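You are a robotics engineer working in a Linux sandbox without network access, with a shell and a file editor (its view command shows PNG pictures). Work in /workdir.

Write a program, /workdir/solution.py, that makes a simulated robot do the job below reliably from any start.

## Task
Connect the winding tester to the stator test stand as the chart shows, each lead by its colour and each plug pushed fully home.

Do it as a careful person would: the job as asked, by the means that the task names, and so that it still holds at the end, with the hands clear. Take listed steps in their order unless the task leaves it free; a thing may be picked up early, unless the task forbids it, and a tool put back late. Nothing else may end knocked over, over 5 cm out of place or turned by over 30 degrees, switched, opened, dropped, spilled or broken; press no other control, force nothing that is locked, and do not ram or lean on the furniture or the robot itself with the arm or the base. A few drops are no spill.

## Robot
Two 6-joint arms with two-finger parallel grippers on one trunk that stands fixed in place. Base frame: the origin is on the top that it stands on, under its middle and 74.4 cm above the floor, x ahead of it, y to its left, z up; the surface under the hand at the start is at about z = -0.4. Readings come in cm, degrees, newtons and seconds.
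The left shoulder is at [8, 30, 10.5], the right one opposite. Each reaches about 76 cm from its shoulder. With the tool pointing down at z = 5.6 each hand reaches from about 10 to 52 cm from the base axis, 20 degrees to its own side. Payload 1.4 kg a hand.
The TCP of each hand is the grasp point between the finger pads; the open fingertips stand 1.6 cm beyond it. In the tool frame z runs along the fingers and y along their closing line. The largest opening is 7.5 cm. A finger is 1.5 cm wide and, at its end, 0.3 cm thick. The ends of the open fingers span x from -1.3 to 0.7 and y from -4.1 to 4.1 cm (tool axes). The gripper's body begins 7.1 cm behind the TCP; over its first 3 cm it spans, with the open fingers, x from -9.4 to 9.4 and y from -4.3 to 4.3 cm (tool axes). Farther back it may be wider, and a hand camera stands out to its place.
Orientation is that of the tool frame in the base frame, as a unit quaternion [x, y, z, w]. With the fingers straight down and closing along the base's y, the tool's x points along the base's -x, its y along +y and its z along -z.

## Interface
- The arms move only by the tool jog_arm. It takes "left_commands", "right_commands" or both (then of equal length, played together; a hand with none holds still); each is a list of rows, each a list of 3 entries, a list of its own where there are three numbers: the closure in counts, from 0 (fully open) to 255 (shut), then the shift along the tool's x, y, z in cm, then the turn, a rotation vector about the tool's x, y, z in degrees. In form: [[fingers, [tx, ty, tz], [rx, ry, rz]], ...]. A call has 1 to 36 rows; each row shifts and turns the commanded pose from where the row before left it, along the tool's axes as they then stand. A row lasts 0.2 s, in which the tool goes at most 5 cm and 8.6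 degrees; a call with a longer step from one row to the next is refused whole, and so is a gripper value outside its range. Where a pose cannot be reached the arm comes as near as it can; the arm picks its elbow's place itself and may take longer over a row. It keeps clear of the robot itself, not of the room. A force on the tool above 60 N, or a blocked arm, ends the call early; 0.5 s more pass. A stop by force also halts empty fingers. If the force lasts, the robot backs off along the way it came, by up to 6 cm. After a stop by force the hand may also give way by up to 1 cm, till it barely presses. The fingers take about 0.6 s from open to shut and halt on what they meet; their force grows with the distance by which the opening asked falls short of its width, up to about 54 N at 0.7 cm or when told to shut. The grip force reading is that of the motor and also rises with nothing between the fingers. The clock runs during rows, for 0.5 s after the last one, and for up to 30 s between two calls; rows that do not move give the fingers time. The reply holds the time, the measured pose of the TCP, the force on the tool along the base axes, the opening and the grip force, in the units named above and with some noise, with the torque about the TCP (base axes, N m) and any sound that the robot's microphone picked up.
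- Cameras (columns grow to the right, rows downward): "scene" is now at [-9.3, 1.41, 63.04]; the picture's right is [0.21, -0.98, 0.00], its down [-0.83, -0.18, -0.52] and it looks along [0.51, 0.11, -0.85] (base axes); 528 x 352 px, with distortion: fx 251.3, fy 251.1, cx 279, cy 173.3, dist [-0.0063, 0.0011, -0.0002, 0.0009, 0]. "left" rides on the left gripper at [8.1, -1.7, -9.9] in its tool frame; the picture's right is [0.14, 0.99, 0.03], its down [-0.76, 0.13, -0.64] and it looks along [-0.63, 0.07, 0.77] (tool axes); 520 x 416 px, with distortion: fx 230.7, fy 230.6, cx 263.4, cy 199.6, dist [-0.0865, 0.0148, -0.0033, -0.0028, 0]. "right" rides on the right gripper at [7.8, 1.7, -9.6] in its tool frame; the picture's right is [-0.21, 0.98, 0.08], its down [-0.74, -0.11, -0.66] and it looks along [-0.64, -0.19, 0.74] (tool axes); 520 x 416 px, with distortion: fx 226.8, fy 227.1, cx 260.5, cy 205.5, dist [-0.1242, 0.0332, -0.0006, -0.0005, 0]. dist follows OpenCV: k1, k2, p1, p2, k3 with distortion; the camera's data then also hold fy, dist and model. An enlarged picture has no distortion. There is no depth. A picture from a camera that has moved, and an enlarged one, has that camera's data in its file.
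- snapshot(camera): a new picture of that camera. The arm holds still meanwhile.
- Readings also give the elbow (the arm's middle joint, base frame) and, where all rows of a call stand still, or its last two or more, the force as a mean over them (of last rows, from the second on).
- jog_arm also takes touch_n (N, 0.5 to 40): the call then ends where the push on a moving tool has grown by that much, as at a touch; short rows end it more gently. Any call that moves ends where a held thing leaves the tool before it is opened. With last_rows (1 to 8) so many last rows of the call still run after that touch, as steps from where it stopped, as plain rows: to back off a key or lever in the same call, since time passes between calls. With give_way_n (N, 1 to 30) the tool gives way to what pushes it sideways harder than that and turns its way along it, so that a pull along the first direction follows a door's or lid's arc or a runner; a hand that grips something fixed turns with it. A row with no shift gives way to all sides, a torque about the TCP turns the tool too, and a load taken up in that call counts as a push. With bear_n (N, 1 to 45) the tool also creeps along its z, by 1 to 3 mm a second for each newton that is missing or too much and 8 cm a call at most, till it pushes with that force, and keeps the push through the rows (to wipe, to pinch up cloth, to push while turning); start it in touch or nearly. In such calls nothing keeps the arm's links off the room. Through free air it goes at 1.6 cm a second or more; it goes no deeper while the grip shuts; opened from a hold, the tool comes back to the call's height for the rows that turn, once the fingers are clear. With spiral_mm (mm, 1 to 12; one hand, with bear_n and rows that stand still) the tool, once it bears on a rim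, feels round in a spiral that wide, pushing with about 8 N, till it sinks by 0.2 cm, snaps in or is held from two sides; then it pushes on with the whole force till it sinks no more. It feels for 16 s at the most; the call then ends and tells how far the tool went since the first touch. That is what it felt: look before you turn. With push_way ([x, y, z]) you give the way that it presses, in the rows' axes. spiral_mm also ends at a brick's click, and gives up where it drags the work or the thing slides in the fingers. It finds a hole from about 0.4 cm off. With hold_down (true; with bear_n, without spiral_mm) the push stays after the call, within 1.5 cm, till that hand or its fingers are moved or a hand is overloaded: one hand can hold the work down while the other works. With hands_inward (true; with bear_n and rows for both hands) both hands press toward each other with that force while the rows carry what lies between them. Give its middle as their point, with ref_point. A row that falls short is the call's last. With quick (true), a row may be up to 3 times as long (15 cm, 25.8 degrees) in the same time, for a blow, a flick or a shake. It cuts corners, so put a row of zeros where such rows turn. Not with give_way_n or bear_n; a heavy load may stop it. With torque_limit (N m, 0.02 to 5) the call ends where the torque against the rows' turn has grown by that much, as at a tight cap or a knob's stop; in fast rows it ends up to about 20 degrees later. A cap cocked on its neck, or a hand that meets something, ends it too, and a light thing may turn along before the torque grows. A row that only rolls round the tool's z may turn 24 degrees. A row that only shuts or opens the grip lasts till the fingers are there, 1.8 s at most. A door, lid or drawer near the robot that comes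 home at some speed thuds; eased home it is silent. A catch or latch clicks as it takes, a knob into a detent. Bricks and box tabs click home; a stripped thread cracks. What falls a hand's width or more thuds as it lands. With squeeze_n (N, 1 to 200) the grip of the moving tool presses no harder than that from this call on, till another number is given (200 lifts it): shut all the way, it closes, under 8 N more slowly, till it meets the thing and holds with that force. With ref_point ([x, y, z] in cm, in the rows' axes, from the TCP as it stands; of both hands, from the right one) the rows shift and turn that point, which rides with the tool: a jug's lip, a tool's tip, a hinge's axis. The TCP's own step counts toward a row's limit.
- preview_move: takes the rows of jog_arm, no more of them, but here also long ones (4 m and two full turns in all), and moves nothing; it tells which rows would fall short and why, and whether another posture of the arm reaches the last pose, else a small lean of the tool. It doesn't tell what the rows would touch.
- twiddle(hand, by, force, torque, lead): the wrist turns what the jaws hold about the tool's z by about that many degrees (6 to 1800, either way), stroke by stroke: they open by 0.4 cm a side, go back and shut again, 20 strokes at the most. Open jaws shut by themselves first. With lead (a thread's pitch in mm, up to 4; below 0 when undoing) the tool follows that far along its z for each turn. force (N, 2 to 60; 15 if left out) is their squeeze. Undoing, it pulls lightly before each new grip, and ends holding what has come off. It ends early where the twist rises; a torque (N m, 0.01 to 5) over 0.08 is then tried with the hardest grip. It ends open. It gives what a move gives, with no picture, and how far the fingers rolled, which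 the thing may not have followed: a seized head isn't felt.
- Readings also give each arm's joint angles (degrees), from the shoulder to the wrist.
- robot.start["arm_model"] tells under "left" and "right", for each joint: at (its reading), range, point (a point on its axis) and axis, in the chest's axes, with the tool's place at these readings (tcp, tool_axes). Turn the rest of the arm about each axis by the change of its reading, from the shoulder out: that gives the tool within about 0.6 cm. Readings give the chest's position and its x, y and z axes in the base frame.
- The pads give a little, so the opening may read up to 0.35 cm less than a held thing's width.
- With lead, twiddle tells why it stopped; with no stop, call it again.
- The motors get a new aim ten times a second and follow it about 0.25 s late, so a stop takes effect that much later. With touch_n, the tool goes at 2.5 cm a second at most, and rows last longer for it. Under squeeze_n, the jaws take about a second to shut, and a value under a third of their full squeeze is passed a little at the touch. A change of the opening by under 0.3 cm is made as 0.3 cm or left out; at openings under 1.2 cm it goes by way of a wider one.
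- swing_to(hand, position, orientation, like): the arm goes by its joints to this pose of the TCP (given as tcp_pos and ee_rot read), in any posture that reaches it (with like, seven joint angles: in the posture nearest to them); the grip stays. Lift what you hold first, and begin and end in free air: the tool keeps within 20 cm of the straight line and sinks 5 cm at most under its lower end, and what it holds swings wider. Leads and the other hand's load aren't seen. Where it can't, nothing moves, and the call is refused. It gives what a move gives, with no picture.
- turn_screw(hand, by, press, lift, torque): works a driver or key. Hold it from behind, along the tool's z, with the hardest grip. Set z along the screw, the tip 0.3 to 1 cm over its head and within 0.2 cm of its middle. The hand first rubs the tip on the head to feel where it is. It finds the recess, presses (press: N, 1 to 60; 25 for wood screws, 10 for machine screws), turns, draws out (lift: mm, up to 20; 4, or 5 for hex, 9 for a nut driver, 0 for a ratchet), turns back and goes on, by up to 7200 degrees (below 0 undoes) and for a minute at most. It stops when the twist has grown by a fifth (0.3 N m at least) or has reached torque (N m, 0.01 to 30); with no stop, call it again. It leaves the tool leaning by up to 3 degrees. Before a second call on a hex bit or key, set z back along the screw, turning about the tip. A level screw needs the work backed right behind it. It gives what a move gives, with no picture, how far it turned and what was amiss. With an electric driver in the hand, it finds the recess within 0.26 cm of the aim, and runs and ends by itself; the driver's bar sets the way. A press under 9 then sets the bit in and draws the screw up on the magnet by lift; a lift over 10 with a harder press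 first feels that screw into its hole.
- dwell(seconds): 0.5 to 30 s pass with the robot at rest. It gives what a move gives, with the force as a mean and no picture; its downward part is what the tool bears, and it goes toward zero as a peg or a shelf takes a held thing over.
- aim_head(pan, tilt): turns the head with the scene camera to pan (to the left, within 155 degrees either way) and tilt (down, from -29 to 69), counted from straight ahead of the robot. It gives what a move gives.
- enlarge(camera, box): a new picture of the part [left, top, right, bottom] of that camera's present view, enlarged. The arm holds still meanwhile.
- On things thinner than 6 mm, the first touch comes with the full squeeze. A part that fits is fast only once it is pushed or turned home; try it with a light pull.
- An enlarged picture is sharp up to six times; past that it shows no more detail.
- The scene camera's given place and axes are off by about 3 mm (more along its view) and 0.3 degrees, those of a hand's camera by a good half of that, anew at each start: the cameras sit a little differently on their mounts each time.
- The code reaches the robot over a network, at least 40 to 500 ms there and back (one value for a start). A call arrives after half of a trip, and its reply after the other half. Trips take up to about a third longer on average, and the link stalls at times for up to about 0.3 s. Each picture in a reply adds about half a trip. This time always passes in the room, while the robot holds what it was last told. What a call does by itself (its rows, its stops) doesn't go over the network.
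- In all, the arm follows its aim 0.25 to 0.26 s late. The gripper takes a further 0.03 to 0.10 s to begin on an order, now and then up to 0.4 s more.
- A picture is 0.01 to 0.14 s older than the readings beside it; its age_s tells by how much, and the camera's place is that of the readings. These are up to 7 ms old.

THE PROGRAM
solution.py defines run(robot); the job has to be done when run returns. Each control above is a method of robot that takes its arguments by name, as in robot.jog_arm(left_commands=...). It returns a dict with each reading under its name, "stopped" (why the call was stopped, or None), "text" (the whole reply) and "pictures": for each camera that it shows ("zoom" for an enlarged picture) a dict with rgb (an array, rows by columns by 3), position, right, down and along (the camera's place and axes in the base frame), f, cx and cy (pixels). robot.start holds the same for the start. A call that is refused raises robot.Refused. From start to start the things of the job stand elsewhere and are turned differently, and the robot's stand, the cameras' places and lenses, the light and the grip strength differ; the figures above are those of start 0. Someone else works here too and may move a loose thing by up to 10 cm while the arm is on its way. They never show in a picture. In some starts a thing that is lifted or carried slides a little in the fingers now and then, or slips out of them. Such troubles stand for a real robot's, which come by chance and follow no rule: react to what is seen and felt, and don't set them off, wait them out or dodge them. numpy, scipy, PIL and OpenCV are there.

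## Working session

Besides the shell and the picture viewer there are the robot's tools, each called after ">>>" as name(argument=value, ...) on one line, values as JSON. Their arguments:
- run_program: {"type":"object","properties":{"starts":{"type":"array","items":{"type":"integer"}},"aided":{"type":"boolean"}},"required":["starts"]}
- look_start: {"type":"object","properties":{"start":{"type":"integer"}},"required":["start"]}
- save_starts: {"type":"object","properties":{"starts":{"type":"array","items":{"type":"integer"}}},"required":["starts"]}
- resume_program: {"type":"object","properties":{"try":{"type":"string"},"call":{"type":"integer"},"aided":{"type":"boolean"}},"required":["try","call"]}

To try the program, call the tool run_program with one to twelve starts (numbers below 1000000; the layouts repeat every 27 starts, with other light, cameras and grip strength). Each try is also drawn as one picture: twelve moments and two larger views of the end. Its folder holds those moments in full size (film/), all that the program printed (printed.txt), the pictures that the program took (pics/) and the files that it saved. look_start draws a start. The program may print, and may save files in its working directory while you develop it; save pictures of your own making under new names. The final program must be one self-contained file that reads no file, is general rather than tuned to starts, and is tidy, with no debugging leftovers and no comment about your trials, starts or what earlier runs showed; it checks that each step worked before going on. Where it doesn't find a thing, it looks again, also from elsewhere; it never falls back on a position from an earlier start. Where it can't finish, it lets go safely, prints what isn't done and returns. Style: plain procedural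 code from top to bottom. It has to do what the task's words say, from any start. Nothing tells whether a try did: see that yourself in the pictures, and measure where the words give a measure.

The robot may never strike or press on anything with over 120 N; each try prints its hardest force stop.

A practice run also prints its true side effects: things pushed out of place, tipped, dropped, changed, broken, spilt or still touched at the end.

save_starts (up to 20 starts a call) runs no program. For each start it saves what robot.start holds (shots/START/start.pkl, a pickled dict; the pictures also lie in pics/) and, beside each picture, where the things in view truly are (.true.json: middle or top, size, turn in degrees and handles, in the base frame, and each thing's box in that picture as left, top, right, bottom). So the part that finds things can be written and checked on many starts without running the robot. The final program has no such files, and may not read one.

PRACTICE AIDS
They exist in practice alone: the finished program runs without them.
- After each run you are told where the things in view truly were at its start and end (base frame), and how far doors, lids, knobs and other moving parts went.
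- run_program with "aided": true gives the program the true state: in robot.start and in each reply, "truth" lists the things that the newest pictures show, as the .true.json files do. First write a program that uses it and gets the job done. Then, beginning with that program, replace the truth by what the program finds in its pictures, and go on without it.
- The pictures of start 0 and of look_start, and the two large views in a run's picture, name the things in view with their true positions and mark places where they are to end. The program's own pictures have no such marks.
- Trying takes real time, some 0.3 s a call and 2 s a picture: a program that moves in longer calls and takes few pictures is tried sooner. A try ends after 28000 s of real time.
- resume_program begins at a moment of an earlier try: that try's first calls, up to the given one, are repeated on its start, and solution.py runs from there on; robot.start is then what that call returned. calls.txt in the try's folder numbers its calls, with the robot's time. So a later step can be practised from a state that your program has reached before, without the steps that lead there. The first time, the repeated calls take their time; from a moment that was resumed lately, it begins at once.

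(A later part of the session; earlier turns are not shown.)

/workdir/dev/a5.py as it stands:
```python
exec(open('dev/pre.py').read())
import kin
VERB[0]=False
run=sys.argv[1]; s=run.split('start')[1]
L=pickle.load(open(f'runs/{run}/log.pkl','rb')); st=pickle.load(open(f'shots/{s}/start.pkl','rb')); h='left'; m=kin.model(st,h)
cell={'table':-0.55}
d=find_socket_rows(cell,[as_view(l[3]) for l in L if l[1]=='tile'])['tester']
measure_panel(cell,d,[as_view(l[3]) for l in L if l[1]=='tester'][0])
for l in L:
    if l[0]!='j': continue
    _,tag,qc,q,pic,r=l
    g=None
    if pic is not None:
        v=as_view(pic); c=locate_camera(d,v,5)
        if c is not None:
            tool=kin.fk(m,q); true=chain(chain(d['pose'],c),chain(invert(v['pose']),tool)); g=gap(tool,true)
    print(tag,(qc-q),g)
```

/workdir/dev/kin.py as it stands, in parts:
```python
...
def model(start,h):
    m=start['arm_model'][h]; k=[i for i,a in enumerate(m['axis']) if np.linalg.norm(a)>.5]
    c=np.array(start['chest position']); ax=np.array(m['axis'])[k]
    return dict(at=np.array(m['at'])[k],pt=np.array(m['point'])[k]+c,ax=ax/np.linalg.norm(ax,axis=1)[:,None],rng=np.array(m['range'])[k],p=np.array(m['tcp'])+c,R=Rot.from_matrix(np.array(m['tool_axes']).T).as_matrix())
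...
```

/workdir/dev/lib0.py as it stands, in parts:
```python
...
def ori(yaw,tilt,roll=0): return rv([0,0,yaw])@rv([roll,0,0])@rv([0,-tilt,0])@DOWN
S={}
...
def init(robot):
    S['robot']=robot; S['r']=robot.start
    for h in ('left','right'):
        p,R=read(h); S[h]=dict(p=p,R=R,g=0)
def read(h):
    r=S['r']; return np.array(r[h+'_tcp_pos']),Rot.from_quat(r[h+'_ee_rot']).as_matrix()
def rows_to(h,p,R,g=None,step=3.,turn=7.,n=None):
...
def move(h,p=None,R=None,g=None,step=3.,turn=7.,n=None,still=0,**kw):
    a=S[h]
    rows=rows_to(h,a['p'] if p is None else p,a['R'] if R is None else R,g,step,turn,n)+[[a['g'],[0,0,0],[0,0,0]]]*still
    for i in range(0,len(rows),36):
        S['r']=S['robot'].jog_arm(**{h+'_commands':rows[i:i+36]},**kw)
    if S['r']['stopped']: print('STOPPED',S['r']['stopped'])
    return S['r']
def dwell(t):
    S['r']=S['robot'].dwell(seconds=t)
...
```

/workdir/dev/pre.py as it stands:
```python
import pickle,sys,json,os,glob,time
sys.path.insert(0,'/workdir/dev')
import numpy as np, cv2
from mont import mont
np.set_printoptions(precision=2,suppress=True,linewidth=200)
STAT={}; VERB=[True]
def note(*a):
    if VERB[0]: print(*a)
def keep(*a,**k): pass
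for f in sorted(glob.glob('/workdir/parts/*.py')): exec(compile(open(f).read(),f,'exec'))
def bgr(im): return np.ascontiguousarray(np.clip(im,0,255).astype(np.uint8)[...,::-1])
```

```bash
cd /workdir; python3 dev/a5.py $(ls runs | tail -1)
```

```text
ramp [-0.48  0.86 -1.13 -0.92 -0.63 -0.53] [ 0.12 -0.49 -0.14 -3.47  0.55  1.1 ]
ramp [-0.42  0.98 -1.27 -0.8  -0.57 -0.47] [ 0.13 -0.49 -0.14 -3.47  0.56  1.11]
ramp [-0.4   1.07 -1.26 -0.72 -0.51 -0.41] [ 0.14 -0.48 -0.1  -3.48  0.68  1.08]
ramp [-0.34  1.2  -1.38 -0.65 -0.45 -0.35] [ 0.14 -0.47 -0.1  -3.48  0.68  1.08]
ramp [-0.28  1.09 -1.35 -0.6  -0.43 -0.34] [ 0.15 -0.48 -0.1  -3.48  0.71  1.1 ]
ramp [-0.22  1.22 -1.47 -0.53 -0.36 -0.28] [ 0.15 -0.48 -0.1  -3.48  0.69  1.1 ]
ramp [-0.15  1.19 -1.47 -0.46 -0.31 -0.21] [ 0.14 -0.51 -0.12 -3.47  0.65  1.12]
ramp [-0.08  1.31 -1.6  -0.4  -0.24 -0.15] [ 0.13 -0.51 -0.12 -3.47  0.65  1.12]
ramp [-0.09  0.89 -0.99 -0.37 -0.2  -0.16] [ 0.18 -0.47 -0.11 -3.47  0.64  1.12]
ramp [-0.03  1.01 -1.11 -0.3  -0.13 -0.1 ] [ 0.18 -0.47 -0.1  -3.47  0.66  1.12]
ramp [ 0.04  0.88 -1.15 -0.23 -0.09 -0.05] [ 0.18 -0.47 -0.11 -3.46  0.65  1.11]
ramp [ 0.11  1.01 -1.28 -0.16 -0.02  0.02] [ 0.18 -0.47 -0.11 -3.46  0.65  1.1 ]
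ramp [ 0.1   1.04 -1.17 -0.09  0.04  0.06] [ 0.18 -0.42 -0.09 -3.45  0.68  1.18]
ramp [ 0.14  1.15 -1.31 -0.01  0.11  0.17] [ 0.19 -0.4  -0.1  -3.46  0.67  1.22]
ramp [ 0.2   1.27 -1.43  0.05  0.17  0.23] [ 0.19 -0.41 -0.1  -3.46  0.67  1.22]
ramp [ 0.13  0.97 -1.19  0.09  0.2   0.28] [ 0.24 -0.34 -0.12 -3.49  0.75  1.31]
ramp [ 0.19  1.1  -1.32  0.15  0.26  0.35] [ 0.24 -0.34 -0.12 -3.49  0.75  1.31]
ramp [ 0.24  1.17 -1.47  0.24  0.33  0.45] [ 0.25 -0.34 -0.13 -3.49  0.73  1.33]
ramp [ 0.3   1.3  -1.6   0.3   0.39  0.51] [ 0.25 -0.34 -0.13 -3.49  0.73  1.33]
ramp [ 0.36  1.42 -1.72  0.37  0.45  0.57] [ 0.24 -0.34 -0.13 -3.49  0.74  1.33]
ramp [ 0.41  1.38 -1.83  0.43  0.5   0.56] [ 0.24 -0.32 -0.12 -3.48  0.75  1.33]
ramp [ 0.35  1.26 -1.71  0.36  0.43  0.5 ] [ 0.23 -0.32 -0.12 -3.48  0.74  1.33]
ramp [ 0.28  1.13 -1.58  0.3   0.37  0.44] [ 0.23 -0.32 -0.12 -3.49  0.74  1.33]
ramp [ 0.22  1.02 -1.45  0.23  0.31  0.38] [ 0.24 -0.33 -0.13 -3.49  0.73  1.33]
ramp [ 0.16  0.89 -1.33  0.17  0.25  0.32] [ 0.24 -0.33 -0.13 -3.49  0.75  1.33]
ramp [ 0.14  0.77 -1.21  0.11  0.2   0.27] [ 0.24 -0.34 -0.13 -3.49  0.74  1.32]
ramp [ 0.08  0.65 -1.08  0.04  0.14  0.21] [ 0.24 -0.34 -0.13 -3.49  0.75  1.31]
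ramp [ 0.02  0.52 -0.96 -0.02  0.08  0.15] [ 0.24 -0.34 -0.13 -3.49  0.74  1.32]
ramp [-0.08  0.42 -0.87 -0.05 -0.01  0.07] [ 0.24 -0.34 -0.13 -3.48  0.75  1.32]
ramp [-0.1   0.3  -0.75 -0.12 -0.05  0.02] [ 0.23 -0.36 -0.13 -3.49  0.75  1.29]
ramp [-0.03  0.18 -0.63 -0.17 -0.1  -0.03] [ 0.18 -0.44 -0.13 -3.46  0.73  1.19]
ramp [-0.09  0.05 -0.5  -0.24 -0.17 -0.1 ] [ 0.18 -0.44 -0.13 -3.46  0.74  1.18]
ramp [-0.11 -0.07 -0.37 -0.3  -0.18 -0.14] [ 0.17 -0.46 -0.13 -3.46  0.73  1.16]
ramp [-0.15 -0.16 -0.27 -0.35 -0.21 -0.19] [ 0.17 -0.47 -0.14 -3.46  0.73  1.15]
ramp [-0.15 -0.29 -0.14 -0.41 -0.28 -0.23] [ 0.15 -0.51 -0.14 -3.45  0.73  1.1 ]
ramp [-0.21 -0.42 -0.01 -0.47 -0.34 -0.29] [ 0.15 -0.51 -0.14 -3.45  0.72  1.1 ]
ramp [-0.28 -0.54  0.11 -0.53 -0.41 -0.35] [ 0.16 -0.5  -0.14 -3.46  0.72  1.1 ]
ramp [-0.34 -0.67  0.24 -0.6  -0.47 -0.42] [ 0.16 -0.5  -0.14 -3.45  0.73  1.1 ]
ramp [-0.39 -0.78  0.36 -0.67 -0.53 -0.47] [ 0.15 -0.51 -0.14 -3.45  0.73  1.09]
ramp [-0.42 -0.89  0.4  -0.37 -0.39 -0.46] [ 0.14 -0.51 -0.15 -3.42  0.7   1.09]
ramp [-0.48 -1.01  0.53 -0.43 -0.46 -0.52] [ 0.14 -0.51 -0.15 -3.42  0.72  1.09]
ramp [-0.41 -1.06  0.51 -0.47 -0.49 -0.49] [ 0.15 -0.51 -0.12 -3.42  0.79  1.11]
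ramp [-0.46 -1.09  0.63 -0.54 -0.51 -0.55] [ 0.16 -0.51 -0.12 -3.42  0.77  1.1 ]
ramp [-0.5  -0.98  0.47 -0.61 -0.6  -0.59] [ 0.15 -0.5  -0.14 -3.43  0.71  1.12]
ramp [-0.53 -1.09  0.59 -0.68 -0.61 -0.64] [ 0.15 -0.51 -0.14 -3.43  0.7   1.1 ]
ramp [-0.45 -0.97  0.58 -0.71 -0.64 -0.58] [ 0.18 -0.52 -0.1  -3.48  0.7   1.07]
ramp [-0.51 -1.11  0.67 -0.77 -0.7  -0.65] [ 0.15 -0.51 -0.14 -3.45  0.73  1.08]
ramp [-0.57 -1.23  0.79 -0.83 -0.77 -0.72] [ 0.15 -0.51 -0.14 -3.46  0.72  1.08]
ramp [-0.62 -1.17  0.76 -0.91 -0.84 -0.77] [ 0.15 -0.5  -0.12 -3.43  0.7   1.08]
ramp [-0.5  -1.17  0.75 -0.89 -0.8  -0.7 ] [ 0.16 -0.51 -0.13 -3.44  0.7   1.11]
ramp [-0.56 -1.29  0.88 -0.95 -0.86 -0.76] [ 0.16 -0.51 -0.13 -3.44  0.71  1.11]
ramp [-0.54 -1.03  0.56 -0.74 -0.73 -0.84] [ 0.15 -0.5  -0.12 -3.44  0.69  1.07]
ramp [-0.58 -1.14  0.7  -0.8  -0.79 -0.84] [ 0.14 -0.5  -0.13 -3.43  0.68  1.07]
ramp [-0.65 -1.25  0.79 -0.84 -0.85 -0.91] [ 0.14 -0.5  -0.13 -3.44  0.67  1.07]
ramp [-0.54 -1.25  0.84 -0.94 -0.82 -0.85] [ 0.16 -0.51 -0.13 -3.45  0.67  1.08]
ramp [-0.6  -1.38  0.96 -1.   -0.88 -0.91] [ 0.16 -0.52 -0.13 -3.45  0.66  1.08]
ramp [-0.66 -1.31  0.93 -1.06 -0.94 -0.97] [ 0.15 -0.5  -0.11 -3.44  0.72  1.05]
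ramp [-0.63 -1.15  0.8  -1.07 -0.88 -0.89] [ 0.16 -0.5  -0.11 -3.44  0.75  1.08]
ramp [-0.58 -1.06  0.6  -0.75 -0.75 -0.91] [ 0.15 -0.51 -0.11 -3.44  0.75  1.07]
ramp [-0.64 -1.19  0.73 -0.82 -0.81 -0.97] [ 0.15 -0.51 -0.11 -3.44  0.76  1.07]
app1+1 [ 0.22  1.01 -1.49  0.38  0.43  0.28] [ 0.24 -0.31 -0.07 -3.5   0.71  1.28]
app1+1 [ 0.1   1.02 -1.4   0.48  0.47  0.24] [ 0.22 -0.33 -0.1  -3.51  0.6   1.23]
app1+1 [ 0.12  1.18 -1.59  0.57  0.48  0.36] [ 0.23 -0.32 -0.09 -3.51  0.62  1.23]
app1-1 [-0.7  -1.31  0.94 -0.08 -0.62 -0.74] [ 0.16 -0.53 -0.12 -3.47  0.71  0.98]
app1-1 [-0.85 -1.39  0.7  -0.35 -0.72 -0.84] [ 0.15 -0.55 -0.15 -3.49  0.72  1.01]
app1-1 [-0.73 -1.01  0.43 -0.54 -0.86 -0.93] [ 0.17 -0.49 -0.16 -3.43  0.74  1.11]
app3+1 [ 0.22  0.95 -1.14  0.67  0.3   0.4 ] [ 0.23 -0.33 -0.09 -3.49  0.62  1.23]
app3+1 [ 0.15  0.9  -1.19  0.68  0.31  0.36] [ 0.24 -0.32 -0.09 -3.48  0.62  1.22]
app3+1 [ 0.27  0.98 -1.49  0.77  0.35  0.35] [ 0.24 -0.34 -0.08 -3.46  0.65  1.26]
app3-1 [-0.57 -1.23  0.97 -0.26 -0.53 -0.96] [ 0.2  -0.51 -0.11 -3.46  0.68  1.05]
app3-1 [-0.9  -1.08  0.82 -0.24 -0.69 -0.75] [ 0.16 -0.52 -0.17 -3.5   0.72  0.99]
app3-1 [-0.63 -1.16  1.02 -0.3  -0.63 -0.92] [ 0.18 -0.52 -0.13 -3.44  0.69  1.02]
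app8+1 [ 0.16  0.79 -1.03  0.39  0.51  0.25] [ 0.24 -0.33 -0.11 -3.51  0.6   1.24]
app8+1 [-0.14  0.79 -1.07  0.49  0.04  0.15] [ 0.24 -0.35 -0.08 -3.49  0.68  1.19]
app8+1 [ 0.11  0.99 -1.51  0.46  0.58  0.27] [ 0.23 -0.32 -0.1  -3.48  0.65  1.23]
app8-1 [-0.99 -1.27  1.08 -0.26 -0.93 -1.04] [ 0.18 -0.51 -0.14 -3.48  0.69  1.  ]
app8-1 [-1.   -1.23  0.9  -0.53 -0.92 -1.03] [ 0.16 -0.53 -0.13 -3.46  0.72  1.01]
app8-1 [-1.08 -1.04  0.62 -0.47 -1.1  -1.27] [ 0.18 -0.52 -0.15 -3.46  0.72  1.04]
dith1+1 [-0.73 -0.28 -0.15 -0.47 -0.78 -0.8 ] [ 0.17 -0.5  -0.14 -3.44  0.72  1.11]
dith1-1 [-0.61  0.28 -0.38 -0.29 -0.64 -0.68] [ 0.19 -0.43 -0.12 -3.47  0.67  1.18]
dith1+1 [-0.65 -0.19 -0.1  -0.25 -0.61 -0.66] [ 0.18 -0.44 -0.13 -3.45  0.72  1.17]
dith1-1 [-0.58  0.2  -0.51 -0.25 -0.4  -0.56] [ 0.22 -0.38 -0.12 -3.5   0.68  1.24]
dith2+1 [-0.61  0.02 -0.48 -0.12 -0.59 -0.59] [ 0.21 -0.41 -0.14 -3.45  0.69  1.19]
dith2-1 [-0.64  0.18 -0.4  -0.08 -0.54 -0.43] [ 0.22 -0.38 -0.12 -3.46  0.7   1.2 ]
dith2+1 [-0.57  0.11 -0.29 -0.15 -0.44 -0.41] [ 0.2  -0.44 -0.13 -3.43  0.76  1.13]
dith2-1 [-0.66 -0.01 -0.37 -0.22 -0.46 -0.52] [ 0.21 -0.39 -0.13 -3.49  0.73  1.21]
```

```bash
cd /workdir; cat > dev/e5.py <<'E'
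def run(robot):
    init(robot); h='left'; m=model(robot.start,h)
    out=open('out.txt','w')
    def go(tag,ds):
        rows=[]
        for d in ds: rows+=rows_to(h,S[h]['p']+d,S[h]['R'],n=1)
        S['r']=robot.jog_arm(left_commands=rows+[[208,[0,0,0],[0,0,0]]]*2)
        dwell(4); r=S['r']; p,R=read(h)
        print(tag,S[h]['p'],p-S[h]['p'],np.array(r[h+'_mean force']),file=out)
    move(h,[36,30,9],ori(0,38),g=208,still=4)
    X=np.array([1,0,0.]); Y=np.array([0,1,0.])
    go('mid',[0.3*X])
    for i in range(3): go('zero',[0*X])
    for i in range(8): go('+.03',[0.03*X])
    for i in range(8): go('-.03',[-0.03*X])
    for i in range(6): go('+-.1',[0.1*X,-0.1*X])
    for i in range(6): go('+-.1x8',[0.1*X,-0.1*X]*8)
    for i in range(8): go('+-2',[-2*(X+Y),0*X,0*X,2*(X+Y)])
    for i in range(6): go('+-8',[-2*(X+Y)]*4+[2*(X+Y)]*4)
    for i in range(6): go('+-2slow',[-2*(X+Y),0*X,0*X]+[.1*(X+Y)]*20)
    for i in range(12): go('+.05',[0.05*(X+Y)])
    out.close()
E
cat dev/lib0.py dev/kin.py dev/e5.py > solution.py
```

```text
(no output)
```

>>> run_program(starts=[10])

```text
start 10: the program ran to its end; ended at 428 s after 129 calls; force stops 0; side effects: none; picture: runs/008_start10/film.png
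truly, at the start (base frame, cm): red test lead middle [23.8, -9.5, -0.3]; red plug middle [32.0, 13.7, 0.1], turned -81.0 degrees; red plug middle [21.2, -34.4, 0.1], turned -169.0 degrees; yellow test lead middle [20.4, -9.9, -0.3]; yellow plug middle [20.1, 13.9, 0.1], turned -41.0 degrees; blue test lead middle [37.5, 4.8, 0.2]; blue plug middle [37.7, 29.6, 0.2], turned -91.0 degrees; blue plug middle [36.7, -20.9, 0.1], turned 176.0 degrees; black test lead middle [37.3, 4.6, -0.1]; black plug middle [42.1, 30.1, 0.1], turned 99.0 degrees; black plug middle [28.9, -19.7, 0.1], turned -145.0 degrees; green test lead middle [33.2, -8.8, -0.3]; green plug middle [36.7, 16.8, 0.1], turned -82.0 degrees; green plug middle [29.6, -34.5, 0.1], turned -60.0 degrees; stator test stand middle [46.9, -15.9, 6.5], turned -101.0 degrees; winding tester middle [51.3, 11.5, 4.9], turned -92.0 degrees
truly, at the end (base frame, cm): red test lead middle [23.8, -9.5, -0.3]; red plug middle [32.0, 13.7, 0.1], turned -81.0 degrees; red plug middle [21.2, -34.4, 0.1], turned -169.0 degrees; yellow test lead middle [20.4, -9.9, -0.3]; yellow plug middle [20.1, 13.9, 0.1], turned -41.0 degrees; blue test lead middle [37.5, 4.8, 0.2]; blue plug middle [37.7, 29.6, 0.2], turned -91.0 degrees; blue plug middle [36.7, -20.9, 0.1], turned 176.0 degrees; black test lead middle [37.3, 4.6, -0.1]; black plug middle [42.1, 30.1, 0.1], turned 99.0 degrees; black plug middle [28.9, -19.7, 0.1], turned -145.0 degrees; green test lead middle [33.2, -8.8, -0.3]; green plug middle [36.7, 16.8, 0.1], turned -82.0 degrees; green plug middle [29.6, -34.5, 0.1], turned -60.0 degrees; stator test stand middle [46.9, -15.9, 6.5], turned -101.0 degrees; phase separator middle [36.2, 53.1, 4.2], turned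 -100.0 degrees
```

```bash
cd /workdir; cat runs/$(ls runs | tail -1)/out.txt
```

```text
mid [36.3 30.   9. ] [-0.23 -0.28 -0.02] [ 0.59 -1.42  1.15]
zero [36.3 30.   9. ] [-0.23 -0.28 -0.03] [ 0.58 -1.44  0.94]
zero [36.3 30.   9. ] [-0.23 -0.28 -0.03] [ 0.73 -1.49  1.01]
zero [36.3 30.   9. ] [-0.23 -0.28 -0.03] [ 0.51 -1.5   1.02]
+.03 [36.33 30.    9.  ] [-0.26 -0.28 -0.03] [ 0.62 -1.62  0.87]
+.03 [36.36 30.    9.  ] [-0.29 -0.28 -0.03] [ 0.59 -1.47  1.04]
+.03 [36.39 30.    9.  ] [-0.32 -0.28 -0.03] [ 0.57 -1.54  0.82]
+.03 [36.42 30.    9.  ] [-0.27 -0.25  0.03] [-0.28 -1.19  0.87]
+.03 [36.45 30.    9.  ] [-0.3  -0.25  0.03] [-0.08 -1.09  0.99]
+.03 [36.48 30.    9.  ] [-0.33 -0.25  0.03] [-0.08 -1.06  0.86]
+.03 [36.51 30.    9.  ] [-0.35 -0.25  0.03] [-1.44 -0.85  0.63]
+.03 [36.54 30.    9.  ] [-0.38 -0.25  0.03] [-1.58 -0.93  0.49]
-.03 [36.51 30.    9.  ] [-0.35 -0.25  0.03] [-1.42 -0.76  0.57]
-.03 [36.48 30.    9.  ] [-0.32 -0.25  0.03] [-1.52 -0.8   0.74]
-.03 [36.45 30.    9.  ] [-0.3  -0.25  0.03] [-0.39 -1.07  0.87]
-.03 [36.42 30.    9.  ] [-0.27 -0.25  0.03] [-0.4  -1.22  0.83]
-.03 [36.39 30.    9.  ] [-0.24 -0.25  0.03] [-0.39 -1.08  0.81]
-.03 [36.36 30.    9.  ] [-0.21 -0.25  0.03] [ 0.49 -1.33  1.06]
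-.03 [36.33 30.    9.  ] [-0.18 -0.25  0.03] [ 0.47 -1.42  0.99]
-.03 [36.3 30.   9. ] [-0.15 -0.25  0.03] [ 0.66 -1.3   1.13]
+-.1 [36.3 30.   9. ] [-0.15 -0.25  0.03] [ 0.54 -1.38  0.98]
+-.1 [36.3 30.   9. ] [-0.15 -0.25  0.03] [ 0.67 -1.37  1.08]
+-.1 [36.3 30.   9. ] [-0.15 -0.25  0.03] [ 0.61 -1.29  1.17]
+-.1 [36.3 30.   9. ] [-0.15 -0.24  0.03] [ 0.55 -1.48  1.06]
+-.1 [36.3 30.   9. ] [-0.15 -0.24  0.03] [ 0.66 -1.42  1.18]
+-.1 [36.3 30.   9. ] [-0.15 -0.24  0.03] [ 0.55 -1.41  1.12]
+-.1x8 [36.3 30.   9. ] [-0.15 -0.24  0.03] [ 0.53 -1.33  0.99]
+-.1x8 [36.3 30.   9. ] [-0.15 -0.24  0.03] [ 0.57 -1.4   1.06]
+-.1x8 [36.3 30.   9. ] [-0.15 -0.24  0.03] [ 0.65 -1.33  1.07]
+-.1x8 [36.3 30.   9. ] [-0.15 -0.24  0.03] [ 0.72 -1.41  1.04]
+-.1x8 [36.3 30.   9. ] [-0.15 -0.24  0.03] [ 0.53 -1.28  1.11]
+-.1x8 [36.3 30.   9. ] [-0.15 -0.24  0.03] [ 0.54 -1.2   0.98]
+-2 [36.3 30.   9. ] [-0.84 -0.05 -0.66] [-3.8  -1.25 -2.26]
+-2 [36.3 30.   9. ] [-0.83 -0.12 -0.66] [-3.92 -1.48 -2.04]
+-2 [36.3 30.   9. ] [-0.78 -0.05 -0.58] [-3.28 -1.07 -1.59]
+-2 [36.3 30.   9. ] [-0.79 -0.07 -0.65] [-4.   -1.41 -2.1 ]
+-2 [36.3 30.   9. ] [-0.74 -0.04 -0.42] [-3.91 -1.22 -2.15]
+-2 [36.3 30.   9. ] [-0.82 -0.12 -0.59] [-3.86 -1.33 -2.1 ]
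+-2 [36.3 30.   9. ] [-0.88 -0.16 -0.64] [-3.78 -1.23 -2.06]
+-2 [36.3 30.   9. ] [-0.86 -0.03 -0.66] [-3.71 -1.17 -2.19]
+-8 [36.3 30.   9. ] [-0.88 -0.02 -0.57] [-4.09 -1.23 -2.02]
+-8 [36.3 30.   9. ] [-0.84  0.04 -0.51] [-4.01 -1.35 -1.96]
+-8 [36.3 30.   9. ] [-0.89 -0.08 -0.56] [-4.25 -1.51 -1.92]
+-8 [36.3 30.   9. ] [-0.84 -0.01 -0.56] [-4.51 -1.49 -2.07]
+-8 [36.3 30.   9. ] [-0.85 -0.03 -0.64] [-4.54 -1.58 -2.15]
+-8 [36.3 30.   9. ] [-0.8  -0.05 -0.6 ] [-4.22 -1.2  -1.93]
+-2slow [36.3 30.   9. ] [-0.87 -0.07 -0.54] [-4.37 -1.58 -1.96]
+-2slow [36.3 30.   9. ] [-0.88 -0.1  -0.57] [-4.51 -1.65 -2.13]
+-2slow [36.3 30.   9. ] [-0.83 -0.14 -0.49] [-4.48 -1.67 -2.21]
+-2slow [36.3 30.   9. ] [-0.84 -0.15 -0.43] [-4.56 -1.6  -2.16]
+-2slow [36.3 30.   9. ] [-0.89 -0.14 -0.43] [-4.5  -1.5  -2.24]
+-2slow [36.3 30.   9. ] [-0.82 -0.13 -0.33] [-4.53 -1.73 -2.1 ]
+.05 [36.35 30.05  9.  ] [-0.85 -0.09 -0.34] [-4.4  -1.6  -2.13]
+.05 [36.4 30.1  9. ] [-0.82 -0.15 -0.34] [-4.55 -1.67 -2.19]
+.05 [36.45 30.15  9.  ] [-0.86 -0.11 -0.32] [-4.36 -1.78 -2.  ]
+.05 [36.5 30.2  9. ] [-0.91 -0.11 -0.32] [-4.48 -1.72 -2.25]
+.05 [36.55 30.25  9.  ] [-0.85 -0.12 -0.36] [-4.58 -1.66 -2.14]
+.05 [36.6 30.3  9. ] [-0.83 -0.12 -0.38] [-3.93 -1.56 -1.88]
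+.05 [36.65 30.35  9.  ] [-0.81 -0.13 -0.43] [-4.49 -1.72 -2.08]
+.05 [36.7 30.4  9. ] [-0.83 -0.13 -0.36] [-4.26 -1.71 -2.23]
+.05 [36.75 30.45  9.  ] [-0.89 -0.08 -0.35] [-4.37 -1.64 -2.16]
+.05 [36.8 30.5  9. ] [-0.87 -0.11 -0.38] [-4.5  -1.81 -2.06]
+.05 [36.85 30.55  9.  ] [-0.92 -0.16 -0.37] [-4.4  -1.69 -2.04]
+.05 [36.9 30.6  9. ] [-0.88 -0.11 -0.43] [-4.46 -1.8  -2.09]
```

```bash
cd /workdir && ls -la . parts dev runs | head -120
```

```text
.:
total 48
drwxr-xr-x  9 agent agent 4096 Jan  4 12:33 .
drwxr-xr-x 22 root  root  4096 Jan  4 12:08 ..
drwxr-xr-x  2 agent agent 4096 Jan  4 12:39 dev
drwxr-xr-x  2 agent agent 4096 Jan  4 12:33 parts
drwxr-xr-x  2 agent agent 4096 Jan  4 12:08 pics
drwxr-xr-x 19 agent agent 4096 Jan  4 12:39 runs
drwxr-xr-x 41 agent agent 4096 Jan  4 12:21 shots
-rw-r--r--  1 agent agent 5297 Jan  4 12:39 solution.py
drwxr-xr-x  3 agent agent 4096 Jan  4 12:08 start0
drwxr-xr-x  2 agent agent 4096 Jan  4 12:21 view

dev:
total 764
drwxr-xr-x 2 agent agent   4096 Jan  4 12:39 .
drwxr-xr-x 9 agent agent   4096 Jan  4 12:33 ..
-rw-r--r-- 1 agent agent   1378 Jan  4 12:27 a1.py
-rw-r--r-- 1 agent agent   1291 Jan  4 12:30 a2.py
-rw-r--r-- 1 agent agent    734 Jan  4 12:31 a3.py
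-rw-r--r-- 1 agent agent   1152 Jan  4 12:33 a4.py
-rw-r--r-- 1 agent agent    698 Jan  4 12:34 a5.py
-rw-r--r-- 1 agent agent    820 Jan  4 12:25 e1.py
-rw-r--r-- 1 agent agent    849 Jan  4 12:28 e2.py
-rw-r--r-- 1 agent agent    743 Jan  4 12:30 e3.py
-rw-r--r-- 1 agent agent   1412 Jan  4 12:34 e4.py
-rw-r--r-- 1 agent agent    984 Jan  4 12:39 e5.py
-rw-r--r-- 1 agent agent   1595 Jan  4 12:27 kin.py
-rw-r--r-- 1 agent agent   2718 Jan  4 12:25 lib0.py
-rw-r--r-- 1 agent agent    871 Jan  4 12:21 mont.py
-rw-r--r-- 1 agent agent 713567 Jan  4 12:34 poses.pkl
-rw-r--r-- 1 agent agent    438 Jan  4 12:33 pre.py

parts:
total 28
drwxr-xr-x 2 agent agent 4096 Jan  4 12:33 .
drwxr-xr-x 9 agent agent 4096 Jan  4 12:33 ..
-rw-r--r-- 1 agent agent 5150 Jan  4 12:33 10_head.py
-rw-r--r-- 1 agent agent 9181 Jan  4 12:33 20_panels.py

runs:
total 76
drwxr-xr-x 19 agent agent 4096 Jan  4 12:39 .
drwxr-xr-x  9 agent agent 4096 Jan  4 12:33 ..
drwxr-xr-x  4 agent agent 4096 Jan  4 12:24 003_start0
drwxr-xr-x  4 agent agent 4096 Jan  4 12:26 004_start0
drwxr-xr-x  4 agent agent 4096 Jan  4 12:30 005_start0
drwxr-xr-x  4 agent agent 4096 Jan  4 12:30 005_start1
drwxr-xr-x  4 agent agent 4096 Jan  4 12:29 005_start10
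drwxr-xr-x  4 agent agent 4096 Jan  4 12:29 005_start11
drwxr-xr-x  4 agent agent 4096 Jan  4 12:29 005_start14
drwxr-xr-x  4 agent agent 4096 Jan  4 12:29 005_start22
drwxr-xr-x  4 agent agent 4096 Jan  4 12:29 005_start23
drwxr-xr-x  4 agent agent 4096 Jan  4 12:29 005_start3
drwxr-xr-x  4 agent agent 4096 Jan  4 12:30 005_start4
drwxr-xr-x  4 agent agent 4096 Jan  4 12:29 005_start5
drwxr-xr-x  4 agent agent 4096 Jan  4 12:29 005_start7
drwxr-xr-x  4 agent agent 4096 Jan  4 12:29 005_start9
drwxr-xr-x  4 agent agent 4096 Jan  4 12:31 006_start4
drwxr-xr-x  4 agent agent 4096 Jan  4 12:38 007_start10
drwxr-xr-x  4 agent agent 4096 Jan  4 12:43 008_start10
```

```bash
cd /workdir && cat parts/10_head.py parts/20_panels.py
```

```text
"""Connect the winding tester to the stator test stand as the chart shows.

Lengths are in cm and angles in degrees. A pose is a pair (position, 3 x 3 axes).
The sizes of the things are nominal; the scale seen at the sockets multiplies them.
"""
import itertools

import cv2
import numpy as np
from scipy import ndimage
from scipy.optimize import least_squares, linear_sum_assignment
from scipy.spatial.transform import Rotation

HANDS = ("left", "right")
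SIDE = {"left": 1.0, "right": -1.0}
COLOURS = ("red", "yellow", "blue", "black", "green")
UP = np.array([0.0, 0.0, 1.0])

SOCKET_PITCH = 4.4
SOCKET_HEIGHT = 3.85
DISC_RADIUS = 0.87
DEVICE_WIDTH = 24.0
DEVICE_DEPTH = 13.0
PANEL_HEIGHT = {"tester": 11.2, "stand": 7.4}
STATOR_HEIGHT = 14.6

MAP_X = (4.0, 64.0)
MAP_Y = (-56.0, 54.0)
MAP_RES = 10.0
PRINT_RES = 20.0


# ---------------------------------------------------------------- geometry

def unit(v):
    return np.asarray(v, float) / np.linalg.norm(v, axis=-1, keepdims=True)


def turn(vector):
    return Rotation.from_rotvec(np.radians(vector)).as_matrix()


def turn_vector(axes):
    return np.degrees(Rotation.from_matrix(axes).as_rotvec())


def heading(direction):
    return np.degrees(np.arctan2(direction[1], direction[0]))


def wrap(angle):
    return (angle + 180.0) % 360.0 - 180.0


def chain(outer, inner):
    return outer[0] + outer[1] @ inner[0], outer[1] @ inner[1]


def invert(pose):
    return -pose[1].T @ pose[0], pose[1].T


def place(pose, points):
    return pose[0] + np.asarray(points, float) @ pose[1].T


def nudge(pose, change):
    """The pose shifted along and turned about its own axes."""
    return chain(pose, (np.asarray(change[:3], float), turn(change[3:])))


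def gap(pose, goal):
    """Shift and turn, in the outer axes, that lead from the pose to the goal."""
    return np.r_[goal[0] - pose[0], turn_vector(goal[1] @ pose[1].T)]


# ---------------------------------------------------------------- pictures

def as_view(picture):
    axes = np.array([picture["right"], picture["down"], picture["along"]], float).T
    return {"image": np.asarray(picture["rgb"], np.float32),
            "pose": (np.array(picture["position"], float), Rotation.from_matrix(axes).as_matrix()),
            "f": np.array([picture["f"], picture.get("fy", picture["f"])], float),
            "centre": np.array([picture["cx"], picture["cy"]], float) - PIXEL_ORIGIN,
            "dist": picture.get("dist")}


PIXEL_ORIGIN = 0.5


def project(view, points):
    local = (np.asarray(points, float) - view["pose"][0]) @ view["pose"][1]
    depth = np.maximum(local[..., 2], 1e-3)
    x, y = np.clip(local[..., 0] / depth, -50, 50), np.clip(local[..., 1] / depth, -50, 50)
    if view["dist"] is not None:
        k1, k2, p1, p2, k3 = view["dist"]
        r2 = np.minimum(x * x + y * y, 3.0)
        radial = 1 + r2 * (k1 + r2 * (k2 + r2 * k3))
        x, y = (x * radial + 2 * p1 * x * y + p2 * (r2 + 2 * x * x),
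                y * radial + p1 * (r2 + 2 * y * y) + 2 * p2 * x * y)
    return np.stack([x, y], -1) * view["f"] + view["centre"]


def resample(view, points):
    """The picture's colours at a grid of points, and how far inside the picture each lies."""
    pixels = project(view, points).astype(np.float32)
    rows, columns = view["image"].shape[:2]
    inside = np.minimum(pixels, [columns - 1, rows - 1] - pixels).min(-1)
    pixels = np.clip(pixels, -2, max(rows, columns) + 2)
    image = cv2.remap(view["image"], pixels, None, cv2.INTER_CUBIC, borderMode=cv2.BORDER_REPLICATE)
    return np.clip(image, 0, 255), inside


def sample(image, pixels):
    """Bilinear samples at an array of (column, row) pairs."""
    pixels = np.asarray(pixels, np.float32)
    flat = pixels.reshape(-1, pixels.shape[-2], 2)
    values = cv2.remap(image, flat, None, cv2.INTER_LINEAR, borderMode=cv2.BORDER_REPLICATE)
    return values.reshape(pixels.shape[:-1] + image.shape[2:])


def blur(image, sigma):
    return cv2.GaussianBlur(image, (0, 0), sigma)


def map_points(height):
    x, y = np.meshgrid(np.arange(MAP_X[1], MAP_X[0], -1 / MAP_RES),
                       np.arange(MAP_Y[1], MAP_Y[0], -1 / MAP_RES), indexing="ij")
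    return np.stack([x, y, np.full_like(x, height)], -1)


def map_pixels(points):
    points = np.asarray(points, float)
    return np.stack([MAP_Y[1] - points[..., 1], MAP_X[1] - points[..., 0]], -1) * MAP_RES


def table_map(views, height):
    """The pictures laid together on a level plane, as if seen from above."""
    points = map_points(height)
    image = np.zeros(points.shape, np.float32)
    best = np.full(points.shape[:2], -1e9)
    for view in views:
        part, inside = resample(view, points)
        image[inside > best] = part[inside > best]
        best = np.maximum(best, inside)
    return image, best > 0


def peak_offset(before, at, after):
    """Where the parabola through three samples peaks, counted from the middle one."""
    return np.clip(0.5 * (after - before) / np.maximum(2 * at - before - after, 1e-9), -1, 1)


def circle(count):
    angles = np.arange(count) * 2 * np.pi / count
    return np.stack([np.cos(angles), np.sin(angles)], -1)


# ---------------------------------------------------------------- the two panels
# A panel's frame lies at its middle socket: x into the device, y to the left, z up.

def socket_places(device):
    return np.outer(np.arange(2, -3, -1) * SOCKET_PITCH * device["scale"], [0, 1, 0])


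def panel_pose(cell, x, y, yaw, scale):
    return np.array([x, y, cell["table"] + SOCKET_HEIGHT * scale]), turn([0, 0, yaw])


def find_socket_rows(cell, views):
    """Rough poses of the devices, from rows of five evenly spaced discs."""
    height = cell["table"] + SOCKET_HEIGHT
    image, seen = table_map(views, height)
    image = np.log(blur(image, 0.8) + 12)
    steps = np.array([np.roll(image, np.round(5.0 * way).astype(int), (0, 1))
                      - np.roll(image, np.round(11.0 * way).astype(int), (0, 1)) for way in circle(12)])
    mean = steps.mean(0)
    contrast = np.linalg.norm(mean, axis=-1)
    spread = np.sort(np.linalg.norm(steps - mean, axis=-1), axis=0)[:10].mean(0)
    score = contrast / (contrast + 3 * spread + 0.15) * seen
    peaks = (score == ndimage.maximum_filter(score, 15)) & (score > 0.42)
    spots = map_points(height)[peaks]
    near = ndimage.maximum_filter(score, 3)
    found = {}
    for first, last in itertools.permutations(spots, 2):
        across = first - last
        scale = np.linalg.norm(across) / (4 * SOCKET_PITCH)
        if not 0.85 < scale < 1.1 or abs(across[0]) > 1.2 * across[1]:
            continue
        pixels = map_pixels(np.linspace(first, last, 5))
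        scores = np.sort(sample(near, pixels))
        kind = "stand" if sample(mean, pixels).mean() > 0 else "tester"
        if scores[1] > 0.42 and scores.mean() > found.get(kind, {"score": 0})["score"]:
            middle = (first + last) / 2
            found[kind] = {"kind": kind, "score": scores.mean(), "scale": scale,
                           "pose": panel_pose(cell, middle[0], middle[1], heading(across) - 90, scale)}
    return found


def panel_grid(device, margin=0.0):
    """Points of the panel's face in its own frame, as the rows and columns of a picture."""
    half = round(DEVICE_WIDTH / 2 * device["scale"] * PRINT_RES)
    top = round((PANEL_HEIGHT[device["kind"]] - SOCKET_HEIGHT) * device["scale"] * PRINT_RES)
    bottom = round(SOCKET_HEIGHT * device["scale"] * PRINT_RES)
    extra = round(margin * PRINT_RES)
    z, y = np.mgrid[top + extra:-bottom - extra - 1:-1, half + extra:-half - extra - 1:-1] / PRINT_RES
    return np.stack([np.zeros_like(y), y, z], -1)


def panel_pixels(grid, points):
    return (grid[0, 0, 1:] - np.asarray(points)[..., 1:]) * PRINT_RES


def disc_centre(image, guess, radius):
    """Centre of the disc whose rim lies about that far from the guess, and how unround it is."""
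    ways = circle(48)
    radii = np.arange(0.62 * radius, 1.38 * radius, 0.5)
    profile = sample(image, guess + ways[:, None] * radii[:, None])
    slope = np.linalg.norm(np.gradient(profile, axis=1), axis=-1)
    best = slope[:, 1:-1].argmax(1) + 1
    each = np.arange(len(ways))
    rim = ways * (radii[best] + 0.5 * peak_offset(*(slope[each, best + k] for k in (-1, 0, 1))))[:, None]
    fit = least_squares(lambda c: np.linalg.norm(rim - c[:2], axis=1) - c[2], [0, 0, radius],
                        loss="cauchy", f_scale=0.7)
    return guess + fit.x[:2], np.median(np.abs(fit.fun))


def measure_panel(cell, device, view):
    """Refines a device's pose in a close picture and keeps its print. False if it doesn't fit."""
    for _ in range(3):
        grid = panel_grid(device)
        image = blur(resample(view, place(device["pose"], grid))[0], 1.0)
        discs = [disc_centre(image, guess, DISC_RADIUS * device["scale"] * PRINT_RES)
                 for guess in panel_pixels(grid, socket_places(device))]
        centres = np.array([np.r_[0, grid[0, 0, 1:] - centre / PRINT_RES] for centre, _ in discs])
        seen = project(view, place(device["pose"], centres))

        def misfit(guess):
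            sockets = place(panel_pose(cell, *guess), socket_places({"scale": guess[3]}))
            return (project(view, sockets) - seen).ravel()

        fit = least_squares(misfit, [*device["pose"][0][:2], heading(device["pose"][1][:, 0]), device["scale"]])
        device.update(pose=panel_pose(cell, *fit.x), scale=fit.x[3])
    grid = panel_grid(device)
    image, inside = resample(view, place(device["pose"], grid))
    note("panel", device["kind"], fit.x, np.abs(fit.fun).max(), max(d[1] for d in discs))  #DBG
    if np.abs(fit.fun).max() > 1.0 or max(unround for _, unround in discs) > 0.8:
        return False
    sockets = panel_pixels(grid, socket_places(device)).round().astype(int)
    allowed = np.zeros(image.shape[:2], np.uint8)
    allowed[22:-22, 22:-22] = inside[22:-22, 22:-22] > 16
    for socket in sockets:
        cv2.circle(allowed, socket.tolist(), 24, 0, -1)
    corners = cv2.goodFeaturesToTrack(blur(image.mean(-1), 1.5), 70, 0.02, 13, mask=allowed, blockSize=15)
    marks = [(*socket, 22) for socket in sockets] + [(*corner, 14) for corner in corners[:, 0].astype(int)]
    device.update(print=image, marks=marks)
    return True


def match_scores(image, device, mark, reach):
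    """Correlation of one patch of the print with a picture of the panel that has a margin of reach."""
    column, row, half = mark
    rows, columns = device["print"].shape[:2]
    top, bottom = max(row - half, 0), min(row + half + 1, rows)
    left, right = max(column - half, 0), min(column + half + 1, columns)
    return cv2.matchTemplate(image[top:bottom + 2 * reach, left:right + 2 * reach],
                             blur(device["print"], 1.0)[top:bottom, left:right], cv2.TM_CCOEFF_NORMED)


def match_marks(device, view, camera, reach):
    """For each mark of the print: its place on the panel and its correlation round where it should show."""
    image, inside = resample({**view, "pose": camera}, panel_grid(device, reach / PRINT_RES))
    image[inside < 0] = image.mean((0, 1))
    image = blur(image, 1.0) + np.indices(image.shape).sum(0).astype(np.float32) % 2
    grid = panel_grid(device)
    return (np.array([grid[row, column] for column, row, _ in device["marks"]]),
            np.array([match_scores(image, device, mark, reach) for mark in device["marks"]]))


def fit_camera(view, camera, expected, points, shifts, noise):
    """The camera pose that explains marks seen shifted on the panel, held loosely to the expected one."""
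    seen = project({**view, "pose": camera}, points - np.c_[np.zeros(len(shifts)), shifts] / PRINT_RES)
    per_cm = view["f"][0] / np.linalg.norm(points - camera[0], axis=1, keepdims=True)

    def misfit(change):
        pose = nudge(camera, change)
        error = (project({**view, "pose": pose}, points) - seen) / per_cm / noise
        return np.r_[error.ravel(), gap(expected[0], pose) / expected[1]]

    fit = least_squares(misfit, np.zeros(6), loss="soft_l1")
    fit = least_squares(misfit, fit.x, loss="cauchy", f_scale=1.5)
    return nudge(camera, fit.x), np.linalg.norm(fit.fun[:-6].reshape(-1, 2), axis=1) * noise


def locate_camera(device, view, doubt):
    """Pose of a hand's camera in the panel's frame, found from the print, or None.

    doubt is how many degrees the view's own pose may be off."""
    camera = chain(invert(device["pose"]), view["pose"])
    expected = camera, np.r_[[5.0] * 3, [doubt] * 3]
    reach = 90
    points, scores = match_marks(device, view, camera, reach)
    votes = ndimage.maximum_filter(np.clip(scores - 0.55, 0, 1) ** 2, (1, 7, 7))[:, ::2, ::2]
    spread = -(points - points.mean(0))[:, 1:] * PRINT_RES
    best = 0, None
    for slant, stretch in itertools.product(np.arange(-5, 6) * 0.025, np.arange(-3, 4) * 0.03):
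        shifts = stretch * spread + slant * spread[:, ::-1] * [-1, 1]
        total = sum(np.roll(vote, -np.round(shift[::-1] / 2).astype(int), (0, 1))
                    for vote, shift in zip(votes, shifts))
        if total.max() > best[0]:
            best = total.max(), shifts + 2 * np.array(np.unravel_index(total.argmax(), total.shape))[::-1] - reach
    if best[1] is None:
        return None
    camera, _ = fit_camera(view, camera, expected, points, best[1], 0.5)
    for reach, noise in ((12, 0.08), (6, 0.03), (4, 0.02)):
        points, scores = match_marks(device, view, camera, reach)
        kept, shifts = [], []
        for point, score in zip(points, scores):
            row, column = np.unravel_index(score.argmax(), score.shape)
            if score.max() > 0.78 and 0 < row < 2 * reach and 0 < column < 2 * reach:
                kept.append(point)
                shifts.append([column - reach + peak_offset(*score[row, column - 1:column + 2]),
                               row - reach + peak_offset(*score[row - 1:row + 2, column])])
        if len(kept) < 5:
            return None
        camera, errors = fit_camera(view, camera, expected, np.array(kept), np.array(shifts), noise)
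    good = np.array(kept)[errors < 0.06]
    STAT.update(marks=len(points), kept=len(kept), good=len(good), med=round(float(np.median(errors)), 3))  #DBG
    return camera if len(good) >= max(5, 0.6 * len(kept)) and np.ptp(good[:, 1]) > 3.5 else None
```

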